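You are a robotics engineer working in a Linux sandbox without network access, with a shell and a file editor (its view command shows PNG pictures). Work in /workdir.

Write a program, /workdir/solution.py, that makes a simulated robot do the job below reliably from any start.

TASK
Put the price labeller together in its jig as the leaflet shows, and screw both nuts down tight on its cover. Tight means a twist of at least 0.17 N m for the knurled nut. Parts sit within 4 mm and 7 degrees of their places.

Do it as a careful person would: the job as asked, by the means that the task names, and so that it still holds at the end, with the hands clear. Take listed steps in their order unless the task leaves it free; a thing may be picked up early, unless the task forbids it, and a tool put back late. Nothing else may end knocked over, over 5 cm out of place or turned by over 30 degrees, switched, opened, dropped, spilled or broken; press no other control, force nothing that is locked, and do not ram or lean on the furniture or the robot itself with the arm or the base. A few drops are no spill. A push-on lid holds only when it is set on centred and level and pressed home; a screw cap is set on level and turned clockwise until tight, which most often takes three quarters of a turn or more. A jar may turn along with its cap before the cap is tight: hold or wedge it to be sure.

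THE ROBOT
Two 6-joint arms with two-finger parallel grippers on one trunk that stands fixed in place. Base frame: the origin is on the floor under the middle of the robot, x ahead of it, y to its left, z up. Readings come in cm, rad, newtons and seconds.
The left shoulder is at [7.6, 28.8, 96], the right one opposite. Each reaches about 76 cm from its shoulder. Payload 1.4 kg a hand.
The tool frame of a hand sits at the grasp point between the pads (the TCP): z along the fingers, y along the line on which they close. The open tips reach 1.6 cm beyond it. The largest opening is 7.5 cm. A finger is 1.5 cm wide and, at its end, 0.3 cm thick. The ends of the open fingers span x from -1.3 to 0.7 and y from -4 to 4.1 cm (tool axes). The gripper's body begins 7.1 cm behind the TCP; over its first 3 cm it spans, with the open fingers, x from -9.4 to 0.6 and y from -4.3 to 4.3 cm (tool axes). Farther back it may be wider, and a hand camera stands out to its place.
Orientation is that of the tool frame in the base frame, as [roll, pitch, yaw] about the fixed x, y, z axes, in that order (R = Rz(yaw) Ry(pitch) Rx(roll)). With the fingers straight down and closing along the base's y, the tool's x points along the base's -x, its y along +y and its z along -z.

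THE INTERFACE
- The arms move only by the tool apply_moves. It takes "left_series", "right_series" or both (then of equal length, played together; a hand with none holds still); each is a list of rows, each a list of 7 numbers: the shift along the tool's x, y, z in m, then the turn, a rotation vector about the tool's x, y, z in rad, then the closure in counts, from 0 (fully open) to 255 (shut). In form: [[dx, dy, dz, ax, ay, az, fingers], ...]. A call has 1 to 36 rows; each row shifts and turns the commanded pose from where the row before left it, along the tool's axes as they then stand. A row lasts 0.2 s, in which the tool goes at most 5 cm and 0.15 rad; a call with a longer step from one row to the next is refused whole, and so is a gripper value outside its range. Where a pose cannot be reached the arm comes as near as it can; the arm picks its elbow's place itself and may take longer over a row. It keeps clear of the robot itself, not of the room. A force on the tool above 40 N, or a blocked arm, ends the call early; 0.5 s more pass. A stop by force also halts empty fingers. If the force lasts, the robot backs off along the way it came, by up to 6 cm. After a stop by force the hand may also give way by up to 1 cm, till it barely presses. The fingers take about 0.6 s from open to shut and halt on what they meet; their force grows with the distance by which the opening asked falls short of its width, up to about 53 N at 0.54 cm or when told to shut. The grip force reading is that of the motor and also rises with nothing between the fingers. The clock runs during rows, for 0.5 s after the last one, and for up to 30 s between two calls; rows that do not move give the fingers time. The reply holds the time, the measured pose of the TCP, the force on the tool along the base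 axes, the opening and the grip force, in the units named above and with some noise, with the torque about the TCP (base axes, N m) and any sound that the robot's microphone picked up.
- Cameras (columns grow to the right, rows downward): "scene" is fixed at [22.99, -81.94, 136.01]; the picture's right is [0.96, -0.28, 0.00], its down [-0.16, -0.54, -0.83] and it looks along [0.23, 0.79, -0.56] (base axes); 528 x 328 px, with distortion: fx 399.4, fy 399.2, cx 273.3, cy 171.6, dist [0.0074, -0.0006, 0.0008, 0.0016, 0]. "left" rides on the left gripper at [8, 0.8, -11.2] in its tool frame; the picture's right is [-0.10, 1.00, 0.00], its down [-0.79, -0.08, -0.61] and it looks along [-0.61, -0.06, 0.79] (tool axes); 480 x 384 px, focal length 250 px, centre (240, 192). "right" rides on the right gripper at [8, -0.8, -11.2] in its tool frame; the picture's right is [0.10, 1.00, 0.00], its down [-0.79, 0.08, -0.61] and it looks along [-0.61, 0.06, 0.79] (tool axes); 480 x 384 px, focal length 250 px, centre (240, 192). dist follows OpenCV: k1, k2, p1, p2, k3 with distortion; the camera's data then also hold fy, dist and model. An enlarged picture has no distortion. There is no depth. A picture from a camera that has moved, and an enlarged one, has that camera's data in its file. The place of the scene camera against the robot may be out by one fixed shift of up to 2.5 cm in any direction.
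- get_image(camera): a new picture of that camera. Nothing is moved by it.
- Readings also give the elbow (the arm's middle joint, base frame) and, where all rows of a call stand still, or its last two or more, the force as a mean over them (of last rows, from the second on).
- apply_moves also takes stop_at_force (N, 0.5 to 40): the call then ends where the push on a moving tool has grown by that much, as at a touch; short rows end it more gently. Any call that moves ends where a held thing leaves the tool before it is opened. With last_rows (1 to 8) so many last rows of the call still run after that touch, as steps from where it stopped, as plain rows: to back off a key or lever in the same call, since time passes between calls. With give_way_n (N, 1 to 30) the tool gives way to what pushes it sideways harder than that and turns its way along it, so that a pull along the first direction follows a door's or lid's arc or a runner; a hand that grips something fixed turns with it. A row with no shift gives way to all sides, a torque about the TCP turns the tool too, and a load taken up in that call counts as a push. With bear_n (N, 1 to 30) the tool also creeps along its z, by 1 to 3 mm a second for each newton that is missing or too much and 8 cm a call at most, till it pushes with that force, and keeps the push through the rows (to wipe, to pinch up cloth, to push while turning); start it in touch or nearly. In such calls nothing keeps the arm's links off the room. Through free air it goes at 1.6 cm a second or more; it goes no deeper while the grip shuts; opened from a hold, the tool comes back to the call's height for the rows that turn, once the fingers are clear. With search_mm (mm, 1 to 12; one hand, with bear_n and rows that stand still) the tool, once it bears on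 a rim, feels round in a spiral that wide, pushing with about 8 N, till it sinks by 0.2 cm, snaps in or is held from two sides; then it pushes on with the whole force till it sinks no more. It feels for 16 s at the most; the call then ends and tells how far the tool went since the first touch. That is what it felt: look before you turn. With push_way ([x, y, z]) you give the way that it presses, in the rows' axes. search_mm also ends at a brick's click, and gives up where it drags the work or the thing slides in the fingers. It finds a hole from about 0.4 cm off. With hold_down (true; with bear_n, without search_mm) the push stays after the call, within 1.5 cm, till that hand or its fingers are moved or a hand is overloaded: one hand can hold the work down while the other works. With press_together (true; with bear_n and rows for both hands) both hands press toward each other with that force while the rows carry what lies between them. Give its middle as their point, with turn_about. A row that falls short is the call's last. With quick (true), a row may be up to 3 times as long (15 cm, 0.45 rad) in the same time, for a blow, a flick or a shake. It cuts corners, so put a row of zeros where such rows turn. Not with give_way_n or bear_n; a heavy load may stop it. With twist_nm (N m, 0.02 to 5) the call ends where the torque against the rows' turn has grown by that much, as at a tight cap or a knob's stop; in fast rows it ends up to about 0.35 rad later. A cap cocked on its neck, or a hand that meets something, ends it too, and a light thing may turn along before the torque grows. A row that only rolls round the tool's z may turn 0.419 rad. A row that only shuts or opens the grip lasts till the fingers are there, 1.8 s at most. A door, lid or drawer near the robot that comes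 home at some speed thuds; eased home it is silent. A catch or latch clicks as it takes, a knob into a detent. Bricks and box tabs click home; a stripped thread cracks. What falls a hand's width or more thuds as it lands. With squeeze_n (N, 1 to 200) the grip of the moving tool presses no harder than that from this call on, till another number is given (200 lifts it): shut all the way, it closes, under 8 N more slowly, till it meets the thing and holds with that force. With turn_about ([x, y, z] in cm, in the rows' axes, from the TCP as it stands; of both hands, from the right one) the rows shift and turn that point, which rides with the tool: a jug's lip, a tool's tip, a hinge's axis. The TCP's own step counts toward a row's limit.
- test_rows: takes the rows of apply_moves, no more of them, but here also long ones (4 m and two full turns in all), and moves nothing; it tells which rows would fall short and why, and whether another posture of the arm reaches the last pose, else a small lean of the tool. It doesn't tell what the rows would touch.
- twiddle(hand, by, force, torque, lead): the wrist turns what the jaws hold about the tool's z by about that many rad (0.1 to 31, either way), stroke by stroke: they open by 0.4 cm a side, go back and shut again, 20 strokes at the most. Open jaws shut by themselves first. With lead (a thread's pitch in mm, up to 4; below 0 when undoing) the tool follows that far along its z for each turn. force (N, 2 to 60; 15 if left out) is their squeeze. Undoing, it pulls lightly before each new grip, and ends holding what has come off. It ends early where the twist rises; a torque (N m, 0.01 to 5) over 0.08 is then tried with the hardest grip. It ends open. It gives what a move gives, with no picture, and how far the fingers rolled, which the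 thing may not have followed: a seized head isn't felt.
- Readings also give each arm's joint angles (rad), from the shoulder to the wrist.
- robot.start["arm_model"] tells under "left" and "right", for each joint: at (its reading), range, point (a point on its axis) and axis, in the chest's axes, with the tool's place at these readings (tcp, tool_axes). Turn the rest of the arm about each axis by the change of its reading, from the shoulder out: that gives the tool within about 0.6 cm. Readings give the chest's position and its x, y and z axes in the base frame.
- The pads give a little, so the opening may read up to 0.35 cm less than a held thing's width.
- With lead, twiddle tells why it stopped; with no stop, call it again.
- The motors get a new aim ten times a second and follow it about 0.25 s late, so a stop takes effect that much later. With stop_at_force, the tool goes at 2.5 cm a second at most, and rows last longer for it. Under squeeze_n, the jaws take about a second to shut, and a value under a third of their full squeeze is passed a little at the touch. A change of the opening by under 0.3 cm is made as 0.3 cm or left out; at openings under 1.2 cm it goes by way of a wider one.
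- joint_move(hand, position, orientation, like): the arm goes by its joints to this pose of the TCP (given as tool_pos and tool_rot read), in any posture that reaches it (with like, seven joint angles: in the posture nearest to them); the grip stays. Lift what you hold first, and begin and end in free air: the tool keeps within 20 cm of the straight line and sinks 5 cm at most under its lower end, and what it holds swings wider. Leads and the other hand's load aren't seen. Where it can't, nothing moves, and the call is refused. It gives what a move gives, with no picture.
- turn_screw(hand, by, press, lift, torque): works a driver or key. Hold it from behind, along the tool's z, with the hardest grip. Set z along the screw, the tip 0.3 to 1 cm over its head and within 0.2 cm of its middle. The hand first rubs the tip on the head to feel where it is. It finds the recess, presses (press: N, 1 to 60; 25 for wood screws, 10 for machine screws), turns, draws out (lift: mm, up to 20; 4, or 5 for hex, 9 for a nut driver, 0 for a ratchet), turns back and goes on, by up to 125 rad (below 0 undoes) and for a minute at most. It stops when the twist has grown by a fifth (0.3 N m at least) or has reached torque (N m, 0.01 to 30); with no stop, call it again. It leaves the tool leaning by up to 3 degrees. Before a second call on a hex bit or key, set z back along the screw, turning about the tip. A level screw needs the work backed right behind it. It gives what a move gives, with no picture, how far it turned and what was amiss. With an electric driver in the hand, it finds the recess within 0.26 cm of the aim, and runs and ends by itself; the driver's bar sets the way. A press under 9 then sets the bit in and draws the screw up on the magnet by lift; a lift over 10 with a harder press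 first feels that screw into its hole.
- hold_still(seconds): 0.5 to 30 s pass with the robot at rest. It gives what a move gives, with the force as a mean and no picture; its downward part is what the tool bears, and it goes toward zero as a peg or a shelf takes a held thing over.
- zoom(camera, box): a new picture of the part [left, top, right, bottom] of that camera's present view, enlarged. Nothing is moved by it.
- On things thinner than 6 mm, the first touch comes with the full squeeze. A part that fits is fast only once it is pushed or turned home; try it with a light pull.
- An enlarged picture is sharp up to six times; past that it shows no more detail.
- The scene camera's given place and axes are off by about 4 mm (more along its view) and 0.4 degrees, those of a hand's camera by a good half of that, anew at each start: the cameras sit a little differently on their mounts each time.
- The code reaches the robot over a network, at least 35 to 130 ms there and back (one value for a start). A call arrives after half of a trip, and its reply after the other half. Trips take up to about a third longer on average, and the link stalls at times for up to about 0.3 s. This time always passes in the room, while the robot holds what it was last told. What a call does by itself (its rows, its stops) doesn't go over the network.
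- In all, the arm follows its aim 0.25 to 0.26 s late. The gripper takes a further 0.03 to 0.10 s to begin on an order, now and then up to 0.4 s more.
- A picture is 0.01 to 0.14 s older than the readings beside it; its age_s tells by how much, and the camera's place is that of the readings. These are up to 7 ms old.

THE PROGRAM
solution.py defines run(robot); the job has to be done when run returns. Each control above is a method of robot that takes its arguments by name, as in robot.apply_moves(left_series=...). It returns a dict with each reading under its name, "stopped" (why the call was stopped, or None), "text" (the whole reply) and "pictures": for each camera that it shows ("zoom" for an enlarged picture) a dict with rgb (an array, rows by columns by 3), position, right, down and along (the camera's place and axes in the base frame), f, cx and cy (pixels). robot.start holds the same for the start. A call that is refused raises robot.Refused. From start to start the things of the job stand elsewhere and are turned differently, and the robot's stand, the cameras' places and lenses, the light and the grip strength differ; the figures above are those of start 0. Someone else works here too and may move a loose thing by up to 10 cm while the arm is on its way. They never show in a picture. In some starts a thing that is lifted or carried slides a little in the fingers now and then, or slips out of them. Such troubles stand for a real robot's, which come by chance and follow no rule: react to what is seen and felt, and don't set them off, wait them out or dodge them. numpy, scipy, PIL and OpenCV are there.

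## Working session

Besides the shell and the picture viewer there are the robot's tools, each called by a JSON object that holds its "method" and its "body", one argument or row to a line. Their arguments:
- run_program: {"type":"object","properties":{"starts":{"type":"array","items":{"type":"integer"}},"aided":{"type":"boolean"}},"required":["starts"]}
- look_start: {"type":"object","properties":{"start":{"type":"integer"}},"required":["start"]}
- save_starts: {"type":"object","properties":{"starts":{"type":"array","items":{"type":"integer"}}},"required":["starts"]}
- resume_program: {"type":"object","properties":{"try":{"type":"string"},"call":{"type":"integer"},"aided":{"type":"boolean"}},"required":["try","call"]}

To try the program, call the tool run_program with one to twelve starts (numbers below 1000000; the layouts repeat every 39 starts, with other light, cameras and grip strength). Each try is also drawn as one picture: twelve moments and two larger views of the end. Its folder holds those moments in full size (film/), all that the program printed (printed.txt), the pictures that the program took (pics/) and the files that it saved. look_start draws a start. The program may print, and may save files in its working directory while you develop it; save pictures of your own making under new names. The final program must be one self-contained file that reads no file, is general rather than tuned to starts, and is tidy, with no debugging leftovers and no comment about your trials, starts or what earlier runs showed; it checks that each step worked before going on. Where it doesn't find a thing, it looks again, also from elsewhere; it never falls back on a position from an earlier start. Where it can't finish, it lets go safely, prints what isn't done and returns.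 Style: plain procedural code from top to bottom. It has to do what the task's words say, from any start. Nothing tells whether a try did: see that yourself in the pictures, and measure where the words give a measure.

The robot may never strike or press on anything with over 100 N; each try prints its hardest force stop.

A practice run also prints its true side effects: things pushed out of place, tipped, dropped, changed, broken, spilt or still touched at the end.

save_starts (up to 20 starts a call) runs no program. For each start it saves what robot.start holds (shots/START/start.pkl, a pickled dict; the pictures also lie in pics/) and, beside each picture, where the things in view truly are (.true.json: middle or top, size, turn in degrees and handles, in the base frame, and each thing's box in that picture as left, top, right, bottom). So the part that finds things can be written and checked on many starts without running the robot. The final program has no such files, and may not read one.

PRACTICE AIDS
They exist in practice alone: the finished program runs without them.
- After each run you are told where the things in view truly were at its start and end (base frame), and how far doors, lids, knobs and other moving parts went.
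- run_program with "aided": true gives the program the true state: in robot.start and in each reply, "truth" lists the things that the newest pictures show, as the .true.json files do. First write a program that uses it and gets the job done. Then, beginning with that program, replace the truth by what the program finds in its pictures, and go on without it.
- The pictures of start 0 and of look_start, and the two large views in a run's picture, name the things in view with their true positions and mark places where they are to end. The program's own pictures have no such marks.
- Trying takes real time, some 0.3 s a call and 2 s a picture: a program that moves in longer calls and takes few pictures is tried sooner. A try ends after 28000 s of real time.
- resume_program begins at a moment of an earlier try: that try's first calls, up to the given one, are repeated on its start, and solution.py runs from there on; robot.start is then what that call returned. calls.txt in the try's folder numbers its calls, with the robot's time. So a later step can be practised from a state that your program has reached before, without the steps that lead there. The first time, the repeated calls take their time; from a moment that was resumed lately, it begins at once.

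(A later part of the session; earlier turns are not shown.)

```bash
cd /workdir && wc -l src/*.py && cat src/h_do.py
```

```text
   207 src/a_geometry.py
   207 src/b_shapes.py
   154 src/c_fit.py
    38 src/c_room.py
   312 src/d_arm.py
   123 src/e_jig.py
   524 src/f_find.py
   273 src/g_plan.py
   309 src/h_do.py
   114 src/i_nuts.py
    41 src/y_scene.py
    58 src/z_run.py
  2360 total

# ---------------------------------------------------------------- taking, carrying and placing

def sight_part(scene, arm, part, pose, spread, reach, axes=np.eye(3), pivot=None):
    """The part's pose from one new picture, or None if it does not show near the given one."""
    kind, blockers = part["kind"], blockers_of(scene, part)
    pivot = middle_of(kind, pose) if pivot is None else pivot
    view = look(arm, carry(pose, part["shape"]["points"]), 10 + 12 * reach)
    for wider in (1, 2.5):
        seen, score = fit_part(kind, pose, [view], wider * np.array(spread), wider * reach, blockers, axes, pivot)
        if kind == "spring":
            start = pose if arm["load"] is part else seen
            seen, score = fit_coils(start, view, wider * np.minimum(spread, 0.15), blockers, axes, pivot)
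        if score > 0.55:
            return seen
    return None


def sight_load(scene, arm):
    """See how the part lies between the fingers. Tells whether it shows there."""
    pose, part = tool(arm), arm["load"]
    tilt = min(0.08, 0.4 / size_of(part["kind"]))
    spin = tilt if part["kind"] == "cover" else 0.015
    seen = sight_part(scene, arm, part, pose @ arm["held"], [0.15, 0.05, 0.15, spin, tilt, spin], 0.45, pose[:3, :3],
                      carry(pose, (0.1, 0, 1.2)))
    if seen is not None:
        arm["held"] = inverse(pose) @ seen
    return seen is not None


def holding(arm):
    return arm["load"] is not None and arm["width"] > 0.5


def let_go(scene, arm, margin):
    """Stop pressing, and open the fingers by so much."""
    relax(arm)
    part, arm["load"] = arm["load"], None
    if part is not None:
        note(scene, part, upright(part["kind"], tool(arm) @ arm["held"]))
    set_fingers(arm, arm["width"] + 0.1 + margin)


def lifts_case(scene, arm):
    """Lift the hand a little out of the case. If the case comes along, set it back and tell so."""
    low = tool(arm)
    if not on_jig(scene, low[:3, 3]) or low[2, 3] > TABLE + 7:
        return False
    move(arm, shifted(low, 1.0 * way_in(low)), 0.5)
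    here = tool(arm)[:3, 3]
    if carry(sight_jig(scene, arm, here - low[:3, 3]) @ inverse(scene["jig"]), here)[2] < here[2] + 0.45:
        return False
    move(arm, low, 0.3)
    return True


def rise(scene, arm):
    """Go up to the height of travel, first the way in which things slide out of the fingers."""
    if arm["goal"][2, 3] < CARRY_HEIGHT - 0.5:
        top = lifted(arm["goal"])
        for margin in (0.6, 0.6, 1.0):
            if not lifts_case(scene, arm):
                break
            let_go(scene, arm, margin)
        if abs(arm["goal"][2, 1]) > 0.1:
            move(arm, shifted(arm["goal"], 2 * way_in(arm["goal"])))
        move(arm, top)


def take(scene, part, way):
    """Close the fingers on the part as planned. Tells whether they hold it."""
    arm, grasp, kind = take_turn(scene, way["arm"]), way["grasp"], part["kind"]
    goal = way["pose"] @ grasp["pose"]
    over = (part["points"][:, 2].max() + 0.9 - carry(goal, (0.1, 0, 1.6))[2]) * way_in(goal)
    set_fingers(arm, way["opening"])
    if swing(arm, lifted(shifted(goal, over))):
        return False
    tilt, seen = min(0.03, 0.15 / size_of(kind)), None
    for higher in (0, 3, 6):
        pose = shifted(goal, over + higher * UP)
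        if seen is None and reachable(arm, pose) and not approach(arm, pose):
            seen = sight_part(scene, arm, part, part["pose"], [0.25, 0.25, 0.12, tilt, tilt, 2 * tilt], 0.6)
    if not arm["in_step"] or seen is None or np.any(np.array(unlike(kind, seen, part["pose"])) > (0.9, 0.2)):
        return False
    goal = seen @ inverse(part["pose"]) @ goal
    if approach(arm, shifted(goal, over)) or not settle(arm, goal, 0.13, 4) and missed(arm, goal) > 0.3:
        return False
    off = (inverse(tool(arm)) @ goal)[:3, 3] * (1, 0, 1)
    set_fingers(arm, 0, HANDLING[kind]["squeeze"])
    part["handled"] = True
    if abs(arm["width"] + 0.1 - grasp["width"]) > 0.4:
        set_fingers(arm, way["opening"])
        return False
    arm.update(load=part, held=frame(off) @ inverse(grasp["pose"]), haven=shifted(goal, 0.1 * UP))
    note(scene, part, None)
    return True


def pick(scene, part, way):
    """Take the part and lift it. Tells whether it came up."""
    arm = way["arm"]
    if take(scene, part, way):
        rise(scene, arm)
    return arm["in_step"] and holding(arm)


def draw_back(arm):
    """Take the open fingers off a part that the other hand holds."""
    move(arm, shifted(arm["goal"], 6 * way_in(arm["goal"])))
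    park(arm)


def hand_over(scene, part, way):
    """Hold the part out to the other hand, which puts it down upright. Tells whether that hand got it."""
    giver, taker = way["arm"], way["then"]["arm"]
    aimed = way["goal"] @ inverse(giver["held"])
    if swing(giver, lifted(aimed)) or approach(giver, aimed) or not holding(giver) or not sight_load(scene, giver):
        return False
    note(scene, part, tool(giver) @ giver["held"])
    hand = new_thing("hand", hand_shape(round(giver["width"], 1)), tool(giver))
    scene["things"].append(hand)
    passed = take(scene, part, dict(way["then"], pose=part["pose"]))
    if not passed:
        draw_back(taker)
    scene["things"][:] = others(scene["things"], hand)
    note(scene, part, None)
    if passed:
        giver["load"] = None
        set_fingers(giver, 3.5)
        draw_back(giver)
        sight_load(scene, taker)
        taker["haven"] = way["then"]["goal"] @ inverse(taker["held"])
        set_down(scene, taker, taker["haven"])
    return passed


def missed(arm, goal):
    return np.linalg.norm(tool(arm)[:3, 3] - goal[:3, 3])


def height_over(arm, goal):
    """How far the held part is above this pose of it."""
    kind = arm["load"]["kind"]
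    return middle_of(kind, tool(arm) @ arm["held"])[2] - middle_of(kind, goal)[2]


def sight_seat(scene, arm, seat):
    """The seat as the arm reckons it in its present posture."""
    return sight_jig(scene, arm) @ inverse(scene["jig"]) @ seat


def hover(scene, arm, seat, height):
    """Bring the held part exactly over its seat, by sight. Gives the seat as the arm reckons it here, or None."""
    goal = seat
    for extra in (0.5, 0.0, 0.0):
        aimed = goal @ inverse(arm["held"])
        if approach(arm, shifted(aimed, (height + extra) * UP)) or not holding(arm) or not sight_load(scene, arm):
            return None
        if seat_for_load(scene, arm, [seat]) is None:
            return None
        goal = sight_seat(scene, arm, seat)
        if not extra and np.linalg.norm((goal @ inverse(arm["held"]) - aimed)[:3, 3]) < 0.08:
            break
    return None if approach(arm, shifted(goal @ inverse(arm["held"]), height * UP)) else goal


def seat_for_load(scene, arm, seats):
    """The best of these poses for the part as it now lies in the fingers, or None if the hand has no room there."""
    grasp = {"pose": inverse(arm["held"]), "width": arm["width"]}
    seat = best_hold(arm, scene["things"], [shifted(seat, 0.3 * UP) for seat in seats], grasp, (0.4,))[1]
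    return None if seat is None else shifted(seat, -0.3 * UP)


def feel_round(arm, reach):
    """Keep pressing and rub the held part round in a widening spiral, so that it drops in where it can."""
    pose, share = arm["goal"], np.linspace(0, 1, 30)
    offsets = np.minimum(1.6 * share, 5 - 5 * share).clip(0, 1)[:, None] * np.c_[np.cos(19 * share), np.sin(19 * share), 0 * share]
    return play(arm, [angles_for(arm, shifted(pose, offset * reach)) + arm["trail"] for offset in offsets])


def insert(scene, arm, seat):
    """Lower the held part on to its seat. Tells whether it went in."""
    kind = arm["load"]["kind"]
    entry = HANDLING[kind]["entry"]
    for _ in range(4):
        goal = hover(scene, arm, seat, entry + 0.45)
        if goal is None:
            return False
        aimed = goal @ inverse(arm["held"])
        for height in (entry - 0.8, -0.3) if entry > 1 else (-0.3,):
            stopped = move(arm, shifted(aimed, height * UP), 0.5)
            if not stopped and (height_over(arm, goal) > max(height, 0) + 0.36 or kind == "spring"):
                stopped = feel_round(arm, np.array([0.3, 0.7, 0]) if kind == "spring" else 0.5)
            if stopped or height_over(arm, goal) > max(height, 0) + 0.42:
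                break
        else:
            return holding(arm)
        if not holding(arm) or lifts_case(scene, arm):
            return holding(arm)
        move(arm, shifted(aimed, (entry + 1.2) * UP))
    return False


def over_thread(scene, arm, seat):
    """How far the held nut is above the start of its thread, by sight."""
    sight_load(scene, arm)
    return height_over(arm, sight_seat(scene, arm, seat))


def start_nut(scene, arm, seat):
    """Set the held nut gently on its stud. Tells whether the thread took it; from then on it must not be lifted."""
    slid = 0
    for _ in range(7):
        goal = hover(scene, arm, seat, 0.7)
        if goal is None:
            return False
        aimed = goal @ inverse(arm["held"])
        move(arm, shifted(aimed, -0.45 * UP), 0.2, squeeze_n=8)
        height = over_thread(scene, arm, seat)
        for reach in (0.4, 0.6):
            if height > 0.06 and holding(arm) and not feel_round(arm, reach):
                height = over_thread(scene, arm, seat)
        if not holding(arm) or -0.26 < height < 0.13:
            return holding(arm)
        before = height_over(arm, goal)
        move(arm, shifted(aimed, (before + 0.55) * UP), 0.3)
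        if height > 0 and height_over(arm, goal) < before + 0.22:
            move(arm, aimed, 0.3)
            return holding(arm)
        move(arm, shifted(aimed, 1.5 * UP), squeeze_n=HANDLING["nut"]["squeeze"])
        slid += height < 0
        if slid == 2:
            # A nut that slides down over the thread is upside down.
            arm["held"] = arm["held"] @ spun("nut", (np.pi, 0, 0))
            return False
    return False


def set_down(scene, arm, aimed):
    """Lower the held part to this pose of the tool."""
    rise(scene, arm)
    if holding(arm) and not swing(arm, lifted(aimed)) and not approach(arm, shifted(aimed, 1.0 * UP)):
        move(arm, aimed, 0.5)


def is_seated(scene, part):
    if not part["found"]:
        return False
    kind, seat = part["kind"], scene["jig"] @ part["seat"]
    off = middle_of(kind, part["pose"]) - middle_of(kind, seat)
    aside, above, angle = {"nut": (0.6, 0.55, 0.25), "spring": (0.7, 0.35, 0.1)}.get(kind, (0.35, 0.3, 0.09))
    return np.linalg.norm(off[:2]) < aside and -1 < off[2] < above and unlike(kind, part["pose"], seat)[1] < angle


def locate(scene, part, pose):
    """Find the part again, at this pose if it is there. Near its seat, a doubtful look is repeated from elsewhere."""
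    seat = scene["jig"] @ part["seat"]
    found = examine(scene, part, pose, FAIR)
    if unlike(part["kind"], part["pose"], seat)[0] < 1.5 and not (found and is_seated(scene, part)):
        found = examine(scene, part, seat, FAIR) or found
    return found or search(scene, part, middle_of(part["kind"], pose))


def deliver(scene, part, way):
    """Bring the lifted part where the plan wants it. Tells whether it got there."""
    arm = way["arm"]
    if "then" in way:
        return hand_over(scene, part, way)
    if not way["seats"]:
        part["stops"] += 1
        set_down(scene, arm, way["goal"] @ inverse(arm["held"]))
        return True
    seat = seat_for_load(scene, arm, alike_poses(part["kind"], way["goal"]))
    fit = start_nut if part["kind"] == "nut" else insert
    return seat is not None and not swing(arm, lifted(seat @ inverse(arm["held"]))) and fit(scene, arm, seat)


def bring(scene, part, way):
    """One go at the part; if that fails, it is put back where it lay."""
    arm = way["arm"]
    if not (pick(scene, part, way) and sight_load(scene, arm) and deliver(scene, part, way)):
        arm["mishaps"].append(way["pose"] @ way["grasp"]["pose"])
        if holding(arm):
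            set_down(scene, arm, arm["haven"])
    for arm in scene["arms"]:
        if arm["load"] is not None:
            let_go(scene, arm, 0.6)
        rise(scene, arm)


def check(scene, part):
    """Look again at a part that was on its seat, and put it back if it has moved."""
    locate(scene, part, part["pose"])
    return assemble(scene, part)


def assemble(scene, part):
    """Work on the part until it is seen on its seat."""
    for _ in range(8):
        if not part["found"] and not search(scene, part, scene["jig"][:3, 3]):
            return False
        if is_seated(scene, part):
            break
        way = plan(scene, part)
        if way is not None:
            bring(scene, part, way)
        locate(scene, part, part["pose"])
    part["done"] = is_seated(scene, part)
    return part["done"]
```

```bash
cd /workdir && cat src/i_nuts.py src/y_scene.py src/z_run.py && cat harness.py dev_full.py lg.sh ev.sh
```

```text
# ---------------------------------------------------------------- screwing the nuts down

NUT_OPENING, TIGHT = 3.6, 0.32


def rolled(pose, centre, angle):
    """The pose turned clockwise about the upright line through the centre."""
    return nudged(pose, np.r_[0, 0, 0, -angle * UP], centre)


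def stroke(arm, start, centre, first, last, **options):
    """Swing the hand about the upright line through the centre, between two clockwise angles from the start."""
    *via, goal = [rolled(start, centre, angle) for angle in np.linspace(first, last, 2 + int(abs(last - first) / 0.2))[1:]]
    return move(arm, goal, 2.0, via, **options)


def nut_height(nut):
    """How far the nut still is from the cover."""
    return nut["pose"][2, 3] - TABLE - NUT_DOWN


def plan_strokes(scene, nut):
    """The arm, its first pose and the angle for the longest strokes on the nut; None if no hand has room there."""
    centre, things = np.r_[nut["pose"][:2, 3], TABLE + NUT_DOWN], others(scene["things"], nut)
    best = (0.0, None)
    for arm in scene["arms"]:
        for pitch in np.radians(np.arange(10, 55, 5)):
            poses = [flat(*centre, bearing(arm, centre) + yaw) @ tip_pose(pitch, 0.38) for yaw in np.linspace(1.2, -1.2, 25)]
            free, count = ndimage.label([reachable(arm, pose, 0.1) and reachable(arm, shifted(pose, 4 * UP), 0.05)
                                         and room(things, hand_shape(NUT_OPENING), pose) > 0.2 for pose in poses])
            for run in [np.flatnonzero(free == label + 1) for label in range(count)]:
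                span = 0.1 * (len(run) - 1)
                if span > 0.55 and span + 2 - 1.5 * pitch > best[0]:
                    best = (span + 2 - 1.5 * pitch, (arm, poses[run[0]], span))
    return best[1]


def straddle(scene, arm, nut, start, span):
    """Bring the open fingers round the nut, halfway through a stroke. Gives the stroke's first pose and its centre."""
    centre = nut["pose"][:3, 3]
    start = shifted(start, max(0.0, nut_height(nut)) * UP)
    goal = rolled(start, centre, span / 2)
    set_fingers(take_turn(scene, arm), NUT_OPENING)
    if swing(arm, lifted(goal)) or approach(arm, shifted(goal, 1.7 * UP)):
        return None
    seen = sight_part(scene, arm, nut, nut["pose"], [0.2, 0.2, 0.1, 0.005, 0.005, 0.005], 0.45)
    if seen is None:
        return None
    shift = seen[:3, 3] - centre
    if approach(arm, shifted(goal, shift + 1.7 * UP)):
        return None
    settle(arm, shifted(goal, shift), 0.1, 4)
    return (shifted(start, shift), centre + shift) if missed(arm, arm["goal"]) < 0.25 and arm["in_step"] else None


def grip_nut(arm, squeeze):
    set_fingers(arm, 0, squeeze)
    return abs(arm["width"] - 2.28) < 0.25


def feel_twist(arm, start, centre, span, friction, before=0.0):
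    """Make a stroke in steps, till the nut is tight. Gives the angle reached and the twists beyond friction."""
    at, twists = 0.0, [0.0]
    while at < span and np.mean(twists[-2:]) < TIGHT:
        step = 0.3 if max(before, twists[-1]) < 0.13 else 0.07 if twists[-1] < TIGHT else 0.01
        if stroke(arm, start, centre, at, min(span, at + step), rest=3) or arm["width"] < 2:
            break
        at = min(span, at + step)
        twists.append(arm["torque"][2] - friction)
    return at, twists


def screw(arm, start, centre, span, height):
    """Turn the nut stroke by stroke, following it down. Tells whether it bore a twist well over the one asked."""
    if stroke(arm, start, centre, span / 2, 0):
        return False
    at, twists = feel_twist(arm, start, centre, span, 0.0)
    friction, sink, twists = np.median(twists[1:] or [0.0]), span * LEAD / (2 * np.pi), [0.0]
    for left in np.arange(height, -2.5 * LEAD, -sink):
        pose = shifted(start, (max(left, 0.0) - height) * UP)
        if not arm["in_step"] or stroke(arm, pose, centre, at, 0):
            return False
        arm["trail"] = arm["trail"] + 0.5 * (angles_for(arm, pose) - arm["angles"])
        if left > 2.5 * LEAD:
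            at = span
            turned = grip_nut(arm, 30) and not stroke(arm, pose, centre, 0, span, twist_nm=0.2)
        else:
            turned = grip_nut(arm, 200)
            at, twists = feel_twist(arm, pose, centre, span, friction, twists[-1]) if turned else (0.0, [0.0])
            if np.mean(twists[-2:]) >= TIGHT:
                stroke(arm, pose, centre, at, at - 0.15)
                return True
        if not turned:
            return False
        set_fingers(arm, NUT_OPENING)
    return False


def tighten(scene, nut):
    """Screw the nut down. Tells whether it took the twist and is seen on the cover."""
    for _ in range(5):
        way = plan_strokes(scene, nut) if assemble(scene, nut) else None
        if way is None:
            return False
        arm, start, span = way
        stance = straddle(scene, arm, nut, start, span)
        tight = stance is not None and screw(arm, *stance, span, max(0.0, nut_height(nut)))
        relax(arm)
        set_fingers(arm, NUT_OPENING)
        rise(scene, arm)
        if locate(scene, nut, flat(*nut["pose"][:2, 3], TABLE + NUT_DOWN)) and tight and nut_height(nut) < 0.25:
            return True
    return False

# ---------------------------------------------------------------- the job

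SEATS = (("print head", flat(*POCKET, FLOOR - 0.02)), ("ink roller", flat(*ROLLER_PIN, FLOOR)),
         ("feed wheel", flat(*WHEEL_PIN, FLOOR)), ("lever", flat(*LEVER_PIN, FLOOR)), ("spring", flat(*CRADLE, 2.65)),
         ("label roll", flat(*HUB, FLOOR)), ("cover", flat(0, 0, RIM)), ("nut", flat(*STUDS[0], THREAD_START)),
         ("nut", flat(*STUDS[1], THREAD_START)))


def new_scene(robot):
    things = [new_thing("shelf", box_shape(0, 17, -46, 46, 83, 89.3), np.eye(4), 0.3)]
    parts = [{"kind": kind, "shape": SHAPES[kind], "berth": 0.0, "seat": seat, "found": False, "handled": False,
              "done": False, "stops": 0, "looks": 0, "blanks": []} for kind, seat in SEATS]
    return {"things": things, "arms": [new_arm(robot, name, things) for name in HANDS], "parts": parts, "guesses": [],
            "case missed": 0}


def furnish(scene, jig):
    """Enter the case, and keep the hands off the leaflet behind it and the goods on both sides of the table."""
    scene.update(jig=jig, case=new_thing("case", CASE, jig), leaflet=new_thing("leaflet", LEAFLET, jig @ flat(15, 0, 0), 0.6))
    scene["things"][1:] = [scene["case"], scene["leaflet"], new_thing("goods", box_shape(8, 40, 50, 80, 0, 21), jig, 0.5),
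                           new_thing("goods", box_shape(6, 40, -80, -45, 0, 9), jig, 0.5)]


def get_bearings(scene):
    """Find the jig, and learn from it how each arm's readings err."""
    for arm in scene["arms"]:
        park(arm)
    for arm in scene["arms"]:
        own = find_jig(take_turn(scene, arm))
        if own is None:
            return False
        anchored = "jig" in scene
        furnish(scene, scene.get("jig", own))
        jig = learn_errors(arm, scene["jig"], anchored)
        if jig is None:
            return False
        furnish(scene, jig)
        park(arm)
        sight_fingers(arm)
    return True


def share_studs(scene):
    """Give each nut the stud on its own side."""
    first, second = scene["parts"][-2:]
    if first["found"] and second["found"] and first["pose"][1, 3] < second["pose"][1, 3]:
        first["seat"], second["seat"] = second["seat"], first["seat"]


def do_job(scene):
    """Go through the leaflet's steps. Gives what is not done."""
    parts = scene["parts"]
    inside, cover, nuts = parts[:6], parts[6], parts[7:]
    if not get_bearings(scene):
        return "the case was not found in its jig, so nothing is put together"
    find_furniture(scene)
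    survey(scene)
    for part in inside:
        if not assemble(scene, part):
            return f"the {part['kind']} is not in its place, and the later steps are not done"
    for part in inside[:-1]:
        if not check(scene, part):
            return f"the {part['kind']} has left its place, and the cover and nuts are not put on"
    if not assemble(scene, cover):
        return "the cover is not on, and the nuts are not put on"
    share_studs(scene)
    loose = [nut for nut in nuts if not tighten(scene, nut)]
    if loose:
        return f"{len(loose)} of the two nuts could not be screwed down tight"
    if not (locate(scene, cover, cover["pose"]) and is_seated(scene, cover)):
        return "both nuts are tight, but the cover is not seen to sit right"
    return None


def clear_hands(scene):
    """Put down what a hand still holds, and take both hands away."""
    for arm in scene["arms"]:
        part = arm["load"]
        if part is not None:
            on_stud = part["kind"] == "nut" and height_over(arm, scene["jig"] @ part["seat"]) < 0.4
            if holding(arm) and not on_stud:
                set_down(scene, arm, arm["haven"])
            let_go(scene, arm, 0.6)
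        elif arm["closure"] == 255 and arm["width"] > 0.5:
            let_go(scene, arm, 0.6)
        rise(scene, arm)
        park(arm)


def run(robot):
    scene = new_scene(robot)
    try:
        undone = do_job(scene)
    except (robot.Refused, LookupError) as trouble:
        left = ", ".join(part["kind"] for part in scene["parts"] if not part["done"] or part["kind"] == "nut")
        undone = f"{trouble}; still open: {left}"
    clear_hands(scene)
    print("The labeller is put together and both nuts are tight." if undone is None else f"Not done: {undone}.")
"""dev wrapper: logs what the program does (log.txt), keeps the views (V.pkl), and the scene at checkpoints"""
import lib,os,pickle,time,traceback,numpy as np
from lib import *
G=vars(lib);S={'calls':0,'views':[],'scene':None,'truth':None,'t':0}
def log(*a):
    with open('log.txt','a') as f: print(f"[{S['calls']}]",*a,file=f)
def r(x,k=10): return '('+','.join(f'{v:.1f}' for v in np.ravel(x)*k)+')'
def drift():
    for t in S['truth']:
        if t['name'] in('ink roller','feed wheel','squeeze lever','labeller case','labeller cover','return spring','print head','label roll') and S['scene'] and any(p['done'] and p['kind'].split()[-1]==t['name'].split()[-1] for p in S['scene']['parts']) or t['name']=='labeller case':
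            now=np.r_[t['centre'],t['yaw']];old=S.setdefault('at',{}).setdefault(t['name'],now)
            if np.abs(now-old)[:3].max()>.25 or abs(wrapped(now[3]-old[3],360))>3.5: log('DRIFT',t['name'],old,now,t['tilt']);S['at'][t['name']]=now
def verdict():
    T=[t for ts in S.get('seen',{}).values() for t in ts];c=[t for t in T if t['name']=='labeller case']
    if not c: return 'no truth'
    want={'print head':(1.21,7.69,76.8),'ink roller':(-2.78,9.25,76.7),'feed wheel':(-2.78,5.25,76.7),'squeeze lever':(-3.75,-4.8,76.7),'return spring':(1.39,-5.55,77.3),'label roll':(1.42,1.65,76.8),'labeller cover':(0,0,78.4),'knurled nut':None}
    out=[];c=np.r_[c[0]['centre'][:2],0]
    for n,w in want.items():
        ts=[t for t in T if t['name']==n]
        if not ts: out.append(n.split()[-1]+' ?')
        for t in ts:
            d=np.linalg.norm(t['centre']-c-w) if w else abs(t['centre'][2]-79.0)*3
            out.append(f"{n.split()[-1]} {d*10:.0f}"+('!!' if d>.33 or (t['tilt']>5 and 'spring' not in n) or (abs(t['yaw']+90)>4 and n in('print head','squeeze lever','labeller cover')) else ''))
    return ' '.join(out)
class Proxy:
    def __init__(s,rb): s.rb=rb;s.start=rb.start;s.Refused=rb.Refused
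    def __getattr__(s,n):
        def call(**k):
            if S['calls']>S.get('cap',1100): raise RuntimeError('call cap')
            x=getattr(s.rb,n)(**k);S['calls']+=1;S['last']=x;S['t']=x.get('time_s',S['t'])
            if x.get('truth'): S['truth']=x['truth'];drift();S.setdefault('seen',{}).update({t['name']:[u for u in x['truth'] if u['name']==t['name']] for t in x['truth']})
            if x.get('stopped'): log('STOPPED',n,x['stopped'])
            if 'ound' in x['text'] or 'heard' in x['text']: log('TEXT',[l for l in x['text'].split('\n') if 'ound' in l or 'heard' in l])
            return x
        return call
def wrap(name,after,before=None):
    f=G[name]
    def g(*a,**k):
        b=before(*a,**k) if before else None
        x=f(*a,**k);after(x,b,*a,**k);return x
    G[name]=g
def short(p): return p['kind'].split()[-1]
def injig(kind,pose):
    q=inverse(S['scene']['jig'])@pose;return f"{r(middle_of(kind,q),1)} y{np.degrees(heading(q)):.0f} T{np.degrees(lean(q)):.0f}"
def a_look(v,b,arm,*a,**k): S['views'].append(dict(call=S['calls'],view={k:x for k,x in v.items() if k in('rgb','pose','f','centre','blockers')},tool=tool(arm),hand=arm['name'],width=arm['width'],truth=S['truth'],fits=[]))
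wrap('look',a_look)
def a_fp(x,b,kind,pose,views,*a,**k):
    S['score']=x[1]
    if len(views)==1 and S['views'] and views[0]['rgb'] is S['views'][-1]['view']['rgb']: S['views'][-1]['fits']=[(kind,x[0],x[1],pose)]
wrap('fit_part',a_fp)
wrap('fit_shape',lambda x,b,*a,**k:S.update(fs=max(S.get('fs',(0,0)),x[1:])))
wrap('identify',lambda x,b,kind,*a,**k:log('  identify',kind,f'{x[0]:.2f}',injig(kind,x[1]) if x[1] is not None else ''))
def a_plan(x,b,scene,part):
    if x is None: return log('PLAN',short(part),'none')
    T=x['pose']@x['grasp']['pose'];U=x['goal']@x['grasp']['pose']
    log('PLAN',short(part),x['arm']['name'],f"cost {x['cost']:.1f} pitch {np.degrees(-np.arcsin(T[2,0])):.0f} open {x['opening']:.1f}",'seat' if x['seats'] else 'via '+injig(part['kind'],x['goal']),'q',r(angles_for(x['arm'],T),1),r(angles_for(x['arm'],U),1))
wrap('plan',a_plan)
wrap('approach',lambda x,b,arm,goal:log('    approach',r(tool(arm)[:3,3]-goal[:3,3]),'rot',r(difference(tool(arm),goal)[3:],1000)))
wrap('move',lambda x,b,arm,goal,*a,**k:len(a)>1 or log('    move',f'z{goal[2,3]-TABLE:.1f}',r(tool(arm)[:3,3]-goal[:3,3]),'F',r(arm['force'],1),f"w{arm['width']:.2f}"))
def a_sp(x,b,scene,arm,part,pose,spread,reach,axes=np.eye(3),*a):
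    k=part['kind']
    log('   sight',short(part),f"{S['score']:.2f}",'NONE' if x is None else r(axes.T@(middle_of(k,x)-middle_of(k,pose)))+' deg'+r(axes.T@difference(x,pose)[3:],57.3))
wrap('sight_part',a_sp)
def a_sj(x,b,scene,arm,*a):
    p=tool(arm)[:3,3];log('   jig',f"{S['fs'][0]:.2f} n{S['fs'][1]}",r(carry(x@inverse(scene['jig']),p)-p),'mrad'+r(difference(x,scene['jig'])[3:],1000))
    S['views'][-1]['fits']=[('case',x,S['fs'][0],scene['jig'])]
wrap('sight_jig',a_sj,lambda *a:S.update(fs=(0,0)))
wrap('pick',lambda x,b,scene,part,way:log('  pick',short(part),x,f"w {way['arm']['width']:.2f}/{way['grasp']['width']:.2f}"))
wrap('lifts_case',lambda x,b,*a:x and log('  LIFTS CASE'))
wrap('relax',lambda x,b,arm:log('    relax',r(tool(arm)[:3,3]-b),'F',r(arm['force'],1)),lambda arm:tool(arm)[:3,3])
wrap('feel_round',lambda x,b,arm,*a:log('    feel',r(tool(arm)[:3,3]-arm['goal'][:3,3])))
wrap('hand_over',lambda x,b,*a:log('  hand_over',x))
wrap('take',lambda x,b,scene,part,way:x or log('  TAKE FAILED',short(part),f"w {way['arm']['width']:.2f}/{way['grasp']['width']:.2f}"))
wrap('insert',lambda x,b,*a:log('  insert',x))
wrap('start_nut',lambda x,b,*a:log('  start_nut',x))
wrap('sight_seat',lambda x,b,scene,arm,seat:log('   off',r((tool(arm)@arm['held']-x)[:3,3])))
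wrap('search',lambda x,b,scene,part,*a:log('  SEARCH',short(part),x))
def nut_truth(): return [(x['centre'],x['yaw'],x['tilt']) for x in S['truth'] or [] if 'nut' in x['name']]
wrap('stroke',lambda x,b,arm,start,centre,first,last,**k:'rest' in k or log('    stroke',f'{first:.2f}>{last:.2f} tq {arm["torque"][2]:.2f}',r(tool(arm)[:3,3]-arm['goal'][:3,3]),f"w{arm['width']:.2f}",x or ''))
wrap('plan_strokes',lambda x,b,*a:log('STROKES',x and (x[0]['name'],f'pitch {np.degrees(-np.arcsin(x[1][2,0])):.0f} span {x[2]:.1f}'),nut_truth()))
wrap('screw',lambda x,b,*a:log('  SCREW',x))
wrap('feel_twist',lambda x,b,arm,*a:log('   twist',f'{x[0]:.2f}',r(x[1][1:],100),r(tool(arm)[:3,3]-arm['goal'][:3,3]),f"w{arm['width']:.2f}"))
wrap('tighten',lambda x,b,*a:log('TIGHT' if x else 'NOT TIGHT',nut_truth()))
def snapshot(scene,tag):
    rb=scene['arms'][0]['robot']
    for a in scene['arms']: a['robot']=None
    pickle.dump(scene,open(f'scene_{tag}.pkl','wb'))
    for a in scene['arms']: a['robot']=rb
    log('SNAP',tag)
def a_as(x,b,scene,part):
    log('DONE' if x else 'FAILED',short(part),r(middle_of(part['kind'],part['pose'])-middle_of(part['kind'],scene['jig']@part['seat'])) if 'pose' in part else '',f"t={S['t']:.0f}");snapshot(scene,[p is part for p in scene['parts']].index(True)+1)
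wrap('assemble',a_as)
wrap('new_scene',lambda x,*a:S.update(scene=x))
wrap('survey',lambda x,b,scene:snapshot(scene,0))
def restore(robot,path):
    sc=pickle.load(open(path,'rb'));S['scene']=sc
    for a in sc['arms']: a['robot']=robot;a.setdefault('mishaps',[])
    sc.setdefault('case missed',0)
    for p in sc['parts']: p.setdefault('blanks',[]);p.setdefault('looks',0)
    for p,(k,seat) in zip(sc['parts'],SEATS): p['shape']=SHAPES[k];p['seat']=seat;p.setdefault('run down',False);p.setdefault('done',lib.is_seated(sc,p))
    return sc
def go(robot,body):
    try: body(Proxy(robot))
    except Exception: log(traceback.format_exc());print(traceback.format_exc())
    print('VERDICT',verdict(),S['calls']);log('VERDICT',verdict())
    pickle.dump(S['views'],open('V.pkl','wb'))
import sys; sys.path.insert(0,'/workdir')
from harness import *
def run(robot): go(robot,lib.run)
#!/bin/bash
# lg.sh run start [from] [to] [pattern]
awk -v a=${3:-0} -v b=${4:-99999} '{c=substr($1,2)+0} c>=a&&c<=b' runs/$(printf %03d $1)_start$2/log.txt | grep -E "${5:-.}" | sed -E 's/ q \(.*//; s/  +/ /g; s/ rot \(.*//' | cut -c1-${W:-130}
#!/bin/bash
# ev.sh run : notable events per start
for d in runs/$(printf %03d $1)_start*; do echo "== ${d##*start}: $(grep -E 'LIFTS|DRIFT labeller|TAKE FAILED|SEARCH|STOPPED|TEXT|False|NOT TIGHT|PLAN .* none|NONE|FAILED|Error' $d/log.txt | sed -E 's/STOPPED apply_moves stopped in row [0-9]+ \((left|right) hand\): (.{22}).*/STOP \2/; s/ w [0-9.\/]+//; s/  +/ /g' | cut -c1-50 | head -${2:-12} | tr '\n' ';')"; done
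```

```bash
cd /workdir && cat src/a_geometry.py src/b_shapes.py
```

```text
"""Put the price labeller together in its jig and tighten both nuts.

Lengths are in cm, angles in rad unless a name says degrees. Poses are 4 x 4 matrices in the base frame.
"""
import functools
import itertools

import cv2
import numpy as np
from scipy import ndimage
from scipy.optimize import least_squares
from scipy.spatial import ConvexHull
from scipy.spatial.transform import Rotation

HANDS = ("left", "right")
UP = np.array([0.0, 0.0, 1.0])
TABLE = 74.0


# ---------------------------------------------------------------- geometry

def turn(vector):
    return cv2.Rodrigues(np.asarray(vector, float))[0]


def turn_vector(rotation):
    return Rotation.from_matrix(rotation).as_rotvec()


def frame(position=(0, 0, 0), rotation=None):
    pose = np.eye(4)
    pose[:3, 3] = position
    if rotation is not None:
        pose[:3, :3] = rotation
    return pose


def flat(x, y, z, yaw=0.0):
    return frame((x, y, z), turn((0, 0, yaw)))


def inverse(pose):
    return frame(-pose[:3, :3].T @ pose[:3, 3], pose[:3, :3].T)


def carry(pose, points):
    return np.asarray(points, float) @ pose[:3, :3].T + pose[:3, 3]


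def shifted(pose, shift):
    return frame(pose[:3, 3] + shift, pose[:3, :3])


def nudged(pose, step, pivot):
    """The pose shifted by step[:3] and turned by step[3:] about the pivot."""
    rotation = turn(step[3:])
    return frame(pivot + step[:3] - rotation @ pivot, rotation) @ pose


def difference(pose, other):
    """Shift and turn that lead from the other pose to this one."""
    return np.r_[pose[:3, 3] - other[:3, 3], turn_vector(pose[:3, :3] @ other[:3, :3].T)]


def unit(vector):
    return vector / np.maximum(np.linalg.norm(vector, axis=-1, keepdims=True), 1e-9)


def squared_up(matrix):
    left, _, right = np.linalg.svd(np.asarray(matrix, float))
    return left @ right


def heading(pose):
    return np.arctan2(pose[1, 0], pose[0, 0])


def lean(pose):
    return np.arccos(np.clip(pose[2, 2], -1, 1))


def wrapped(angle, period=2 * np.pi):
    return (angle + period / 2) % period - period / 2


# ---------------------------------------------------------------- shapes as edges and convex solids

def new_shape():
    return {"points": np.zeros((0, 3)), "tangents": np.zeros((0, 3)), "barrels": [], "solids": [], "paint": {},
            "rough": 0.03}


def add_line(shape, start, end, step=0.3, margin=0.1):
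    start, end = np.array(start, float), np.array(end, float)
    length = np.linalg.norm(end - start)
    margin = min(margin, 0.3 * length)
    along = np.linspace(margin, length - margin, max(2, int(length / step)))
    tangent = (end - start) / length
    shape["points"] = np.vstack([shape["points"], start + along[:, None] * tangent])
    shape["tangents"] = np.vstack([shape["tangents"], np.tile(tangent, (len(along), 1))])


def add_loop(shape, corners, z, step=0.3, margin=0.1):
    for start, end in zip(corners, np.roll(corners, -1, axis=0)):
        add_line(shape, (*start, z), (*end, z), step, margin)


def add_ring(shape, x, y, radius, z, count=24):
    angle = np.arange(count) * 2 * np.pi / count
    spokes = np.c_[np.cos(angle), np.sin(angle), 0 * angle]
    shape["points"] = np.vstack([shape["points"], (x, y, z) + radius * spokes])
    shape["tangents"] = np.vstack([shape["tangents"], np.cross(UP, spokes)])


def prism(corners, low, high):
    """Planes (outward normal, offset) of an upright convex prism."""
    corners = np.array(corners, float)
    sides = np.roll(corners, -1, axis=0) - corners
    normals = unit(np.c_[sides[:, 1], -sides[:, 0]])
    normals *= np.sign(np.sum(normals * (corners - corners.mean(0)), 1))[:, None]
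    walls = np.c_[normals, np.zeros(len(corners)), -np.sum(normals * corners, 1)]
    return np.vstack([walls, (0, 0, 1, -high), (0, 0, -1, low)])


def rectangle(x0, x1, y0, y1):
    return np.array([(x0, y0), (x1, y0), (x1, y1), (x0, y1)], float)


def disc(x, y, radius, count=12):
    angle = np.arange(count) * 2 * np.pi / count
    return np.c_[x + radius * np.cos(angle), y + radius * np.sin(angle)]


def add_block(shape, corners, low, high, step=0.3):
    add_loop(shape, corners, high, step)
    add_loop(shape, corners, low, step)
    shape["solids"].append(prism(corners, low, high))


def add_post(shape, x, y, radius, low, high, chamfer=(0.0, 0.0), count=24):
    """An upright cylinder whose top may be chamfered by (inward, downward)."""
    shoulder = high - chamfer[1]
    add_ring(shape, x, y, radius, low, count)
    add_ring(shape, x, y, radius, shoulder, count)
    shape["barrels"].append((x, y, radius, low, shoulder))
    shape["solids"].append(prism(disc(x, y, radius), low, shoulder))
    if chamfer[1]:
        add_ring(shape, x, y, radius - chamfer[0], high, count)
        shape["solids"].append(prism(disc(x, y, radius - 0.7 * chamfer[0]), shoulder - 0.1, high))


def add_paint(shape, colour, places, z):
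    shape["paint"][colour] = np.vstack([shape["paint"].get(colour, np.zeros((0, 3))), [(*at, z) for at in places]])


def hull(points):
    return np.unique(ConvexHull(np.array(points, float)).equations.round(6), axis=0)


def inset(corners, distance):
    """An anticlockwise outline moved inward."""
    sides = unit(np.roll(corners, -1, axis=0) - corners)
    after = np.c_[-sides[:, 1], sides[:, 0]]
    before = np.roll(after, 1, axis=0)
    return corners + distance * (after + before) / (1 + np.sum(after * before, 1))[:, None]


def placed(solids, pose):
    back = inverse(pose)
    return [planes @ back for planes in solids]


def joined(shape, other, pose):
    """One shape of two; the other one stands upright at this pose in the first."""
    barrels = [(*carry(pose, (x, y, 0))[:2], radius, low + pose[2, 3], high + pose[2, 3])
               for x, y, radius, low, high in other["barrels"]]
    return dict(shape, points=np.vstack([shape["points"], carry(pose, other["points"])]),
                tangents=np.vstack([shape["tangents"], other["tangents"] @ pose[:3, :3].T]),
                solids=shape["solids"] + placed(other["solids"], pose), barrels=shape["barrels"] + barrels)


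def hidden(points, eye, solids, grow=-0.02):
    """Which points the solids hide from the eye."""
    rays = eye - points
    length = np.linalg.norm(rays, axis=1)
    rays = rays / length[:, None]
    covered = np.zeros(len(points), bool)
    for planes in solids:
        height = points @ planes[:, :3].T + planes[:, 3] - grow
        rate = rays @ planes[:, :3].T
        crossing = -height / np.where(np.abs(rate) < 1e-9, 1e-9, rate)
        entry = np.where(rate < -1e-9, crossing, 0).max(1)
        leave = np.minimum(np.where(rate >= -1e-9, crossing, np.inf).min(1), length)
        covered |= leave > entry + 0.01
    return covered


def clearances(points, solids):
    """How far each point stays from the solids, at least; below zero inside them."""
    planes = np.vstack(solids)
    firsts = np.cumsum([0] + [len(solid) for solid in solids[:-1]])
    return np.maximum.reduceat(planes[:, :3] @ points.T + planes[:, 3:], firsts, axis=0).min(0)


def clearance(points, solids):
    return clearances(points, solids).min() if len(points) and len(solids) else np.inf


# ---------------------------------------------------------------- the labeller (frame: middle of the jig, on the table)

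OUTLINE = np.array([(-4.795, -1.496), (-0.596, -2.133), (-0.586, -11.31), (1.629, -11.92), (3.758, -11.314),
                    (3.751, -2.106), (5.238, -0.506), (5.238, 10.717), (3.835, 12.021), (-2.985, 12.021),
                    (-4.795, 10.515)])
HALVES = [0, 1, 5, 6, 7, 8, 9, 10], [1, 2, 3, 4, 5]
FLOOR, RIM, COIL_PITCH = 1.64, 3.0, 0.293
NUT_DOWN, THREAD_START, LEAD = 4.35, 5.0, 0.1
LEVER_PIN, WHEEL_PIN, ROLLER_PIN, HUB = (-3.171, 0.299), (-2.575, 5.297), (-2.581, 9.295), (1.618, 1.701)
STUDS = ((3.62, 10.6), (1.6, -10.2))
POCKET, CRADLE = (1.41, 7.69), (1.594, -5.495)
JIG_PEGS = ((-5.32, 1.494), (-5.323, 7.496), (-1.118, -5.498), (1.636, -12.46), (0.419, 12.541), (5.755, 1.506),
            (5.75, 7.493), (4.275, -7.488))


def jig_shape():
    shape = new_shape()
    for corners, z, step, margin in ((rectangle(-6.911, 6.915, -13.919, 13.912), 1.178, 0.7, 0.5),
                                     (rectangle(-5.556, -2.178, -10.008, -6.508), 1.587, 0.5, 0.1)):
        add_loop(shape, corners, z, step, margin)
        shape["solids"].append(prism(corners, 0, z))
    for peg in JIG_PEGS:
        add_post(shape, *peg, 0.496, 1.18, 2.309, (0.129, 0.265), 10)
    return shape


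def case_shape():
    shape = jig_shape()
    shape["solids"] += [prism(inset(OUTLINE[half], 0.1), 1.2, FLOOR) for half in HALVES]
    inner = inset(OUTLINE, 0.343)
    for k in range(len(OUTLINE)):
        a, b, c, d = OUTLINE[k - 1], OUTLINE[k], inner[k - 1], inner[k]
        if k == 1:
            a, c = a + 0.58 * (b - a), c + 0.58 * (d - c)
        for start, end, z in ((a, b, RIM), (c, d, RIM), (a, b, 1.257), (c, d, FLOOR)):
            add_line(shape, (*start, z), (*end, z), 0.35, 0.4)
        shape["solids"].append(prism([a, b, d, c], 1.2, RIM))
    for pin, radius, chamfer in ((LEVER_PIN, 0.29, 0.103), (WHEEL_PIN, 0.271, 0.095), (ROLLER_PIN, 0.19, 0.062)):
        add_post(shape, *pin, radius, FLOOR, 3.8, (chamfer, 0.178), 10)
    add_post(shape, *HUB, 1.234, FLOOR, 3.615, (0.137, 0.244))
    for stud in STUDS:
        add_post(shape, *stud, 0.567, FLOOR, 4.0, count=14)
        add_post(shape, *stud, 0.293, 4.0, 5.2, (0.085, 0.094), 10)
    outer = rectangle(-2.186, 2.186, -1.595, 1.595) + POCKET
    lip = inset(outer, 0.232)
    for k in range(4):
        shape["solids"].append(prism([outer[k - 1], outer[k], lip[k], lip[k - 1]], FLOOR, 2.28))
    for corners, z in ((outer, 2.28), (lip, 2.28), (outer, 1.67), (inset(outer, 0.37), 1.67)):
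        add_loop(shape, corners, z, 0.35, 0.3)
    add_cradle(shape, CRADLE, FLOOR, 3.38)
    return shape


def add_cradle(shape, middle, low, high):
    for end in (-1, 1):
        for side in (-1, 1):
            add_block(shape, rectangle(0.68, 0.98, 1.18, 1.83) * (side, end) + middle, low, high - 0.1)
        shape["solids"].append(prism(rectangle(-0.68, 0.68, 1.18, 1.83) * (1, end) + middle, low, high - 0.78))
        add_block(shape, rectangle(-0.625, 0.625, 2.13, 2.43) * (1, end) + middle, low, high)


# ---------------------------------------------------------------- the parts (frames: as they sit in the case, z from below)

def ring_shape(radius, height, hole, colour, rough=0.03):
    shape = dict(new_shape(), rough=rough)
    add_post(shape, 0, 0, radius, 0, height, count=48)
    for z in (0, height):
        add_ring(shape, 0, 0, hole, z, 20)
    for z in (0.4 * height, height - 0.1):
        add_paint(shape, colour, disc(0, 0, 0.4 * hole + 0.6 * radius, 8), z)
    return shape


def roll_shape():
    shape = ring_shape(2.793, 2.18, 1.486, "pale")
    add_ring(shape, 0, 0, 1.3, 2.18, 20)
    add_paint(shape, "brown", disc(0, 0, 1.36), 2.18)
    return shape


def head_shape():
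    shape = new_shape()
    add_block(shape, rectangle(-1.77, 1.77, -1.175, 1.175), 0.03, 1.57, 0.2)
    shape["barrels"] += [(x, y, 0.1, 0.1, 1.47) for x, y in rectangle(-1.67, 1.67, -1.075, 1.075)]
    add_post(shape, 0.882, 0, 0.658, 1.57, 2.165)
    add_loop(shape, rectangle(-1.38, -0.451, -1.046, 1.046), 1.57, 0.2)
    add_paint(shape, "dark", [(x, y) for x in (-1.5, -0.5, 0.5, 1.5) for y in (-0.95, 0.95)], 0.3)
    add_paint(shape, "dark", [(-0.15, -0.9), (-0.15, 0.9), (1.5, -0.95), (1.5, 0.95)], 1.5)
    add_paint(shape, "pale", disc(0.882, 0, 0.3, 6), 2.165)
    return shape


def lever_shape():
    shape = new_shape()
    add_post(shape, 0, 0, 0.898, 0, 1.96, count=30)
    for z in (0, 1.96):
        add_ring(shape, 0, 0, 0.35, z, 16)
    back = np.array([(0.496, -0.8), (0.221, -5.0), (-0.482, -11.03)])
    front = np.array([(-0.58, -0.8), (-0.879, -4.96), (-1.6, -10.75)])
    for z in (0.02, 1.94):
        add_line(shape, (*back[2], z), (*front[2], z), 0.1, 0.35)
    shape["barrels"] += [(*corner, 0.12, 0.1, 1.86) for corner in np.linspace(back[2], front[2], 10)[[1, -2]] + (0.02, 0.12)]
    for k in (0, 1):
        for side in (back, front):
            for z in (0.02, 1.94):
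                add_line(shape, (*side[k], z), (*side[k + 1], z), 0.3, 0.15 + 0.2 * k)
        shape["solids"].append(prism([back[k], back[k + 1], front[k + 1], front[k]], 0.02, 1.94))
        add_paint(shape, "grey", np.linspace(back[k] + front[k], back[k + 1] + front[k + 1], 7)[:-1] / 2, 1.0)
    return shape


def spring_shape():
    shape = dict(new_shape(), rod=(0.56, 1.93, 0.6), rough=0.12)
    for y in (-2, -1, 0, 1, 2):
        around = disc(0, 0.6, 0.6, 8)
        shape["points"] = np.vstack([shape["points"], np.insert(around, 1, y, axis=1)])
    shape["solids"].append(hull((shape["points"] - 0.6 * UP) * 0.85 + 0.6 * UP))
    add_paint(shape, "coil", [(x, y) for x in (-0.25, 0.25) for y in np.linspace(-1.6, 1.6, 7)], 0.6)
    add_paint(shape, "plain", [(x, y) for x in (-0.95, 0.95) for y in (-1.6, -0.5, 0.5, 1.6)] + [(0, -2.5), (0, 2.5)], 0.6)
    return shape


def cover_shape():
    shape = new_shape()
    for z in (0.09, 1.245):
        add_loop(shape, inset(OUTLINE, -0.016), z, 0.4, 0.45)
    shape["solids"] += [prism(OUTLINE[half], 0, 1.245) for half in HALVES]
    add_post(shape, 1.62, 1.69, 2.504, 1.245, 2.5, (0.2, 0.21), 36)
    for stud in STUDS:
        add_ring(shape, *stud, 0.4, 1.245, 14)
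    add_paint(shape, "orange", inset(OUTLINE, 0.8), 1.245)
    return shape


# ---------------------------------------------------------------- what else stands on the table, and the hand

def board_shape(pegs):
    shape = new_shape()
    add_block(shape, rectangle(-15, 15, -10, 10), 0, 0.78, 1.0)
    for x, y, radius in pegs:
        add_post(shape, x, y, radius, 0.8, 1.7, count=8)
    return shape


def parts_board_shape():
    shape = board_shape([(-11.3, 5.4, 0.25), (2.8, -5, 0.2), (10.2, -5, 0.25), (9.8, 4.5, 1.2)])
    add_cradle(shape, (-5.2, -0.3), 0.8, 2.4)
    return shape


def leaflet_shape():
    shape = new_shape()
    face = np.array([(0, -21, 0), (0, 21, 0), (14, 21, 26.5), (14, -21, 26.5)])
    for start, end in zip(face, np.roll(face, -1, axis=0)):
        add_line(shape, start, end, 1.2)
    shape["solids"].append(hull(np.vstack([face, face * (0, 1, 0) + (19.3, 0, 0)])))
    return shape


def box_shape(x0, x1, y0, y1, low, high):
    shape = new_shape()
    add_block(shape, rectangle(x0, x1, y0, y1), low, high, 2.0)
    return shape


def finger_corners(side, opening):
    """Corners of a finger's cross-sections, from its tip backward."""
    return [[(x, side * (opening / 2 + y), z) for x in (far, 0.7) for y in (0, thick)]
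            for z, far, thick in ((1.6, -0.45, 0.24), (-1.2, -3.7, 0.66), (-3.8, -7.6, 1.75), (-6.5, -9.6, 2.9))]


@functools.lru_cache(maxsize=None)
def hand_shape(opening):
    shape = new_shape()
    for side in (-1, 1):
        sections = np.array(finger_corners(side, opening))
        for near, far, step in zip(sections, sections[1:], (0.3, 1, 1.5)):
            shape["solids"].append(hull(np.vstack([near, far])))
            for start, end in zip(near, far):
                add_line(shape, start, end, step, 0)
        add_line(shape, sections[0, 0], sections[0, 2], 0.25, 0)
    bodies = ([(x, y, z) for x in (-9.6, 0.8) for y in (-4.4, 4.4) for z in (-6.5, -10)],
              [(x, y, z) for x, y in disc(-4.4, 0, 3.6, 8) for z in (-10, -20)],
              [(x, y, z) for x, z in ((8.7, -10.65), (10.3, -12), (9, -13.8), (7.1, -12.3)) for y in (-2.3, 2.3)])
    shape["points"] = np.vstack([shape["points"], *bodies])
    shape["solids"] += [hull(body) for body in bodies]
    return shape


def fingertips_shape(opening):
    """The edges of the fingers that the hand's own camera sees."""
    shape = new_shape()
    for side in (-1, 1):
        tip, inner, outer = ([(0.7, side * (opening / 2 + y), z) for y, z in line] for line in (
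            ((0.03, 1.56), (0.2, 1.58)), ((0, 1.35), (0, -1.2)), ((0.24, 1.35), (0.65, -1.15), (1.38, -2.95))))
        for start, end, step in ((*tip, 0.02), (*inner, 0.2), (*outer[:2], 0.12), (*outer[1:], 0.12)):
            add_line(shape, start, end, step, 0.02)
    return shape


CASE, LEAFLET = case_shape(), leaflet_shape()
BOARDS = parts_board_shape(), board_shape([(-5, 6.3, 0.25), (5, 6.3, 0.25)])
SHAPES = {"print head": head_shape(), "ink roller": ring_shape(0.748, 2.0, 0.304, "purple"),
          "feed wheel": ring_shape(1.279, 1.98, 0.401, "blue", 0.06), "lever": lever_shape(), "spring": spring_shape(),
          "label roll": roll_shape(), "cover": cover_shape(), "nut": ring_shape(1.175, 1.193, 0.389, "yellow", 0.06)}
ROUND = ("ink roller", "feed wheel", "label roll", "nut")
```

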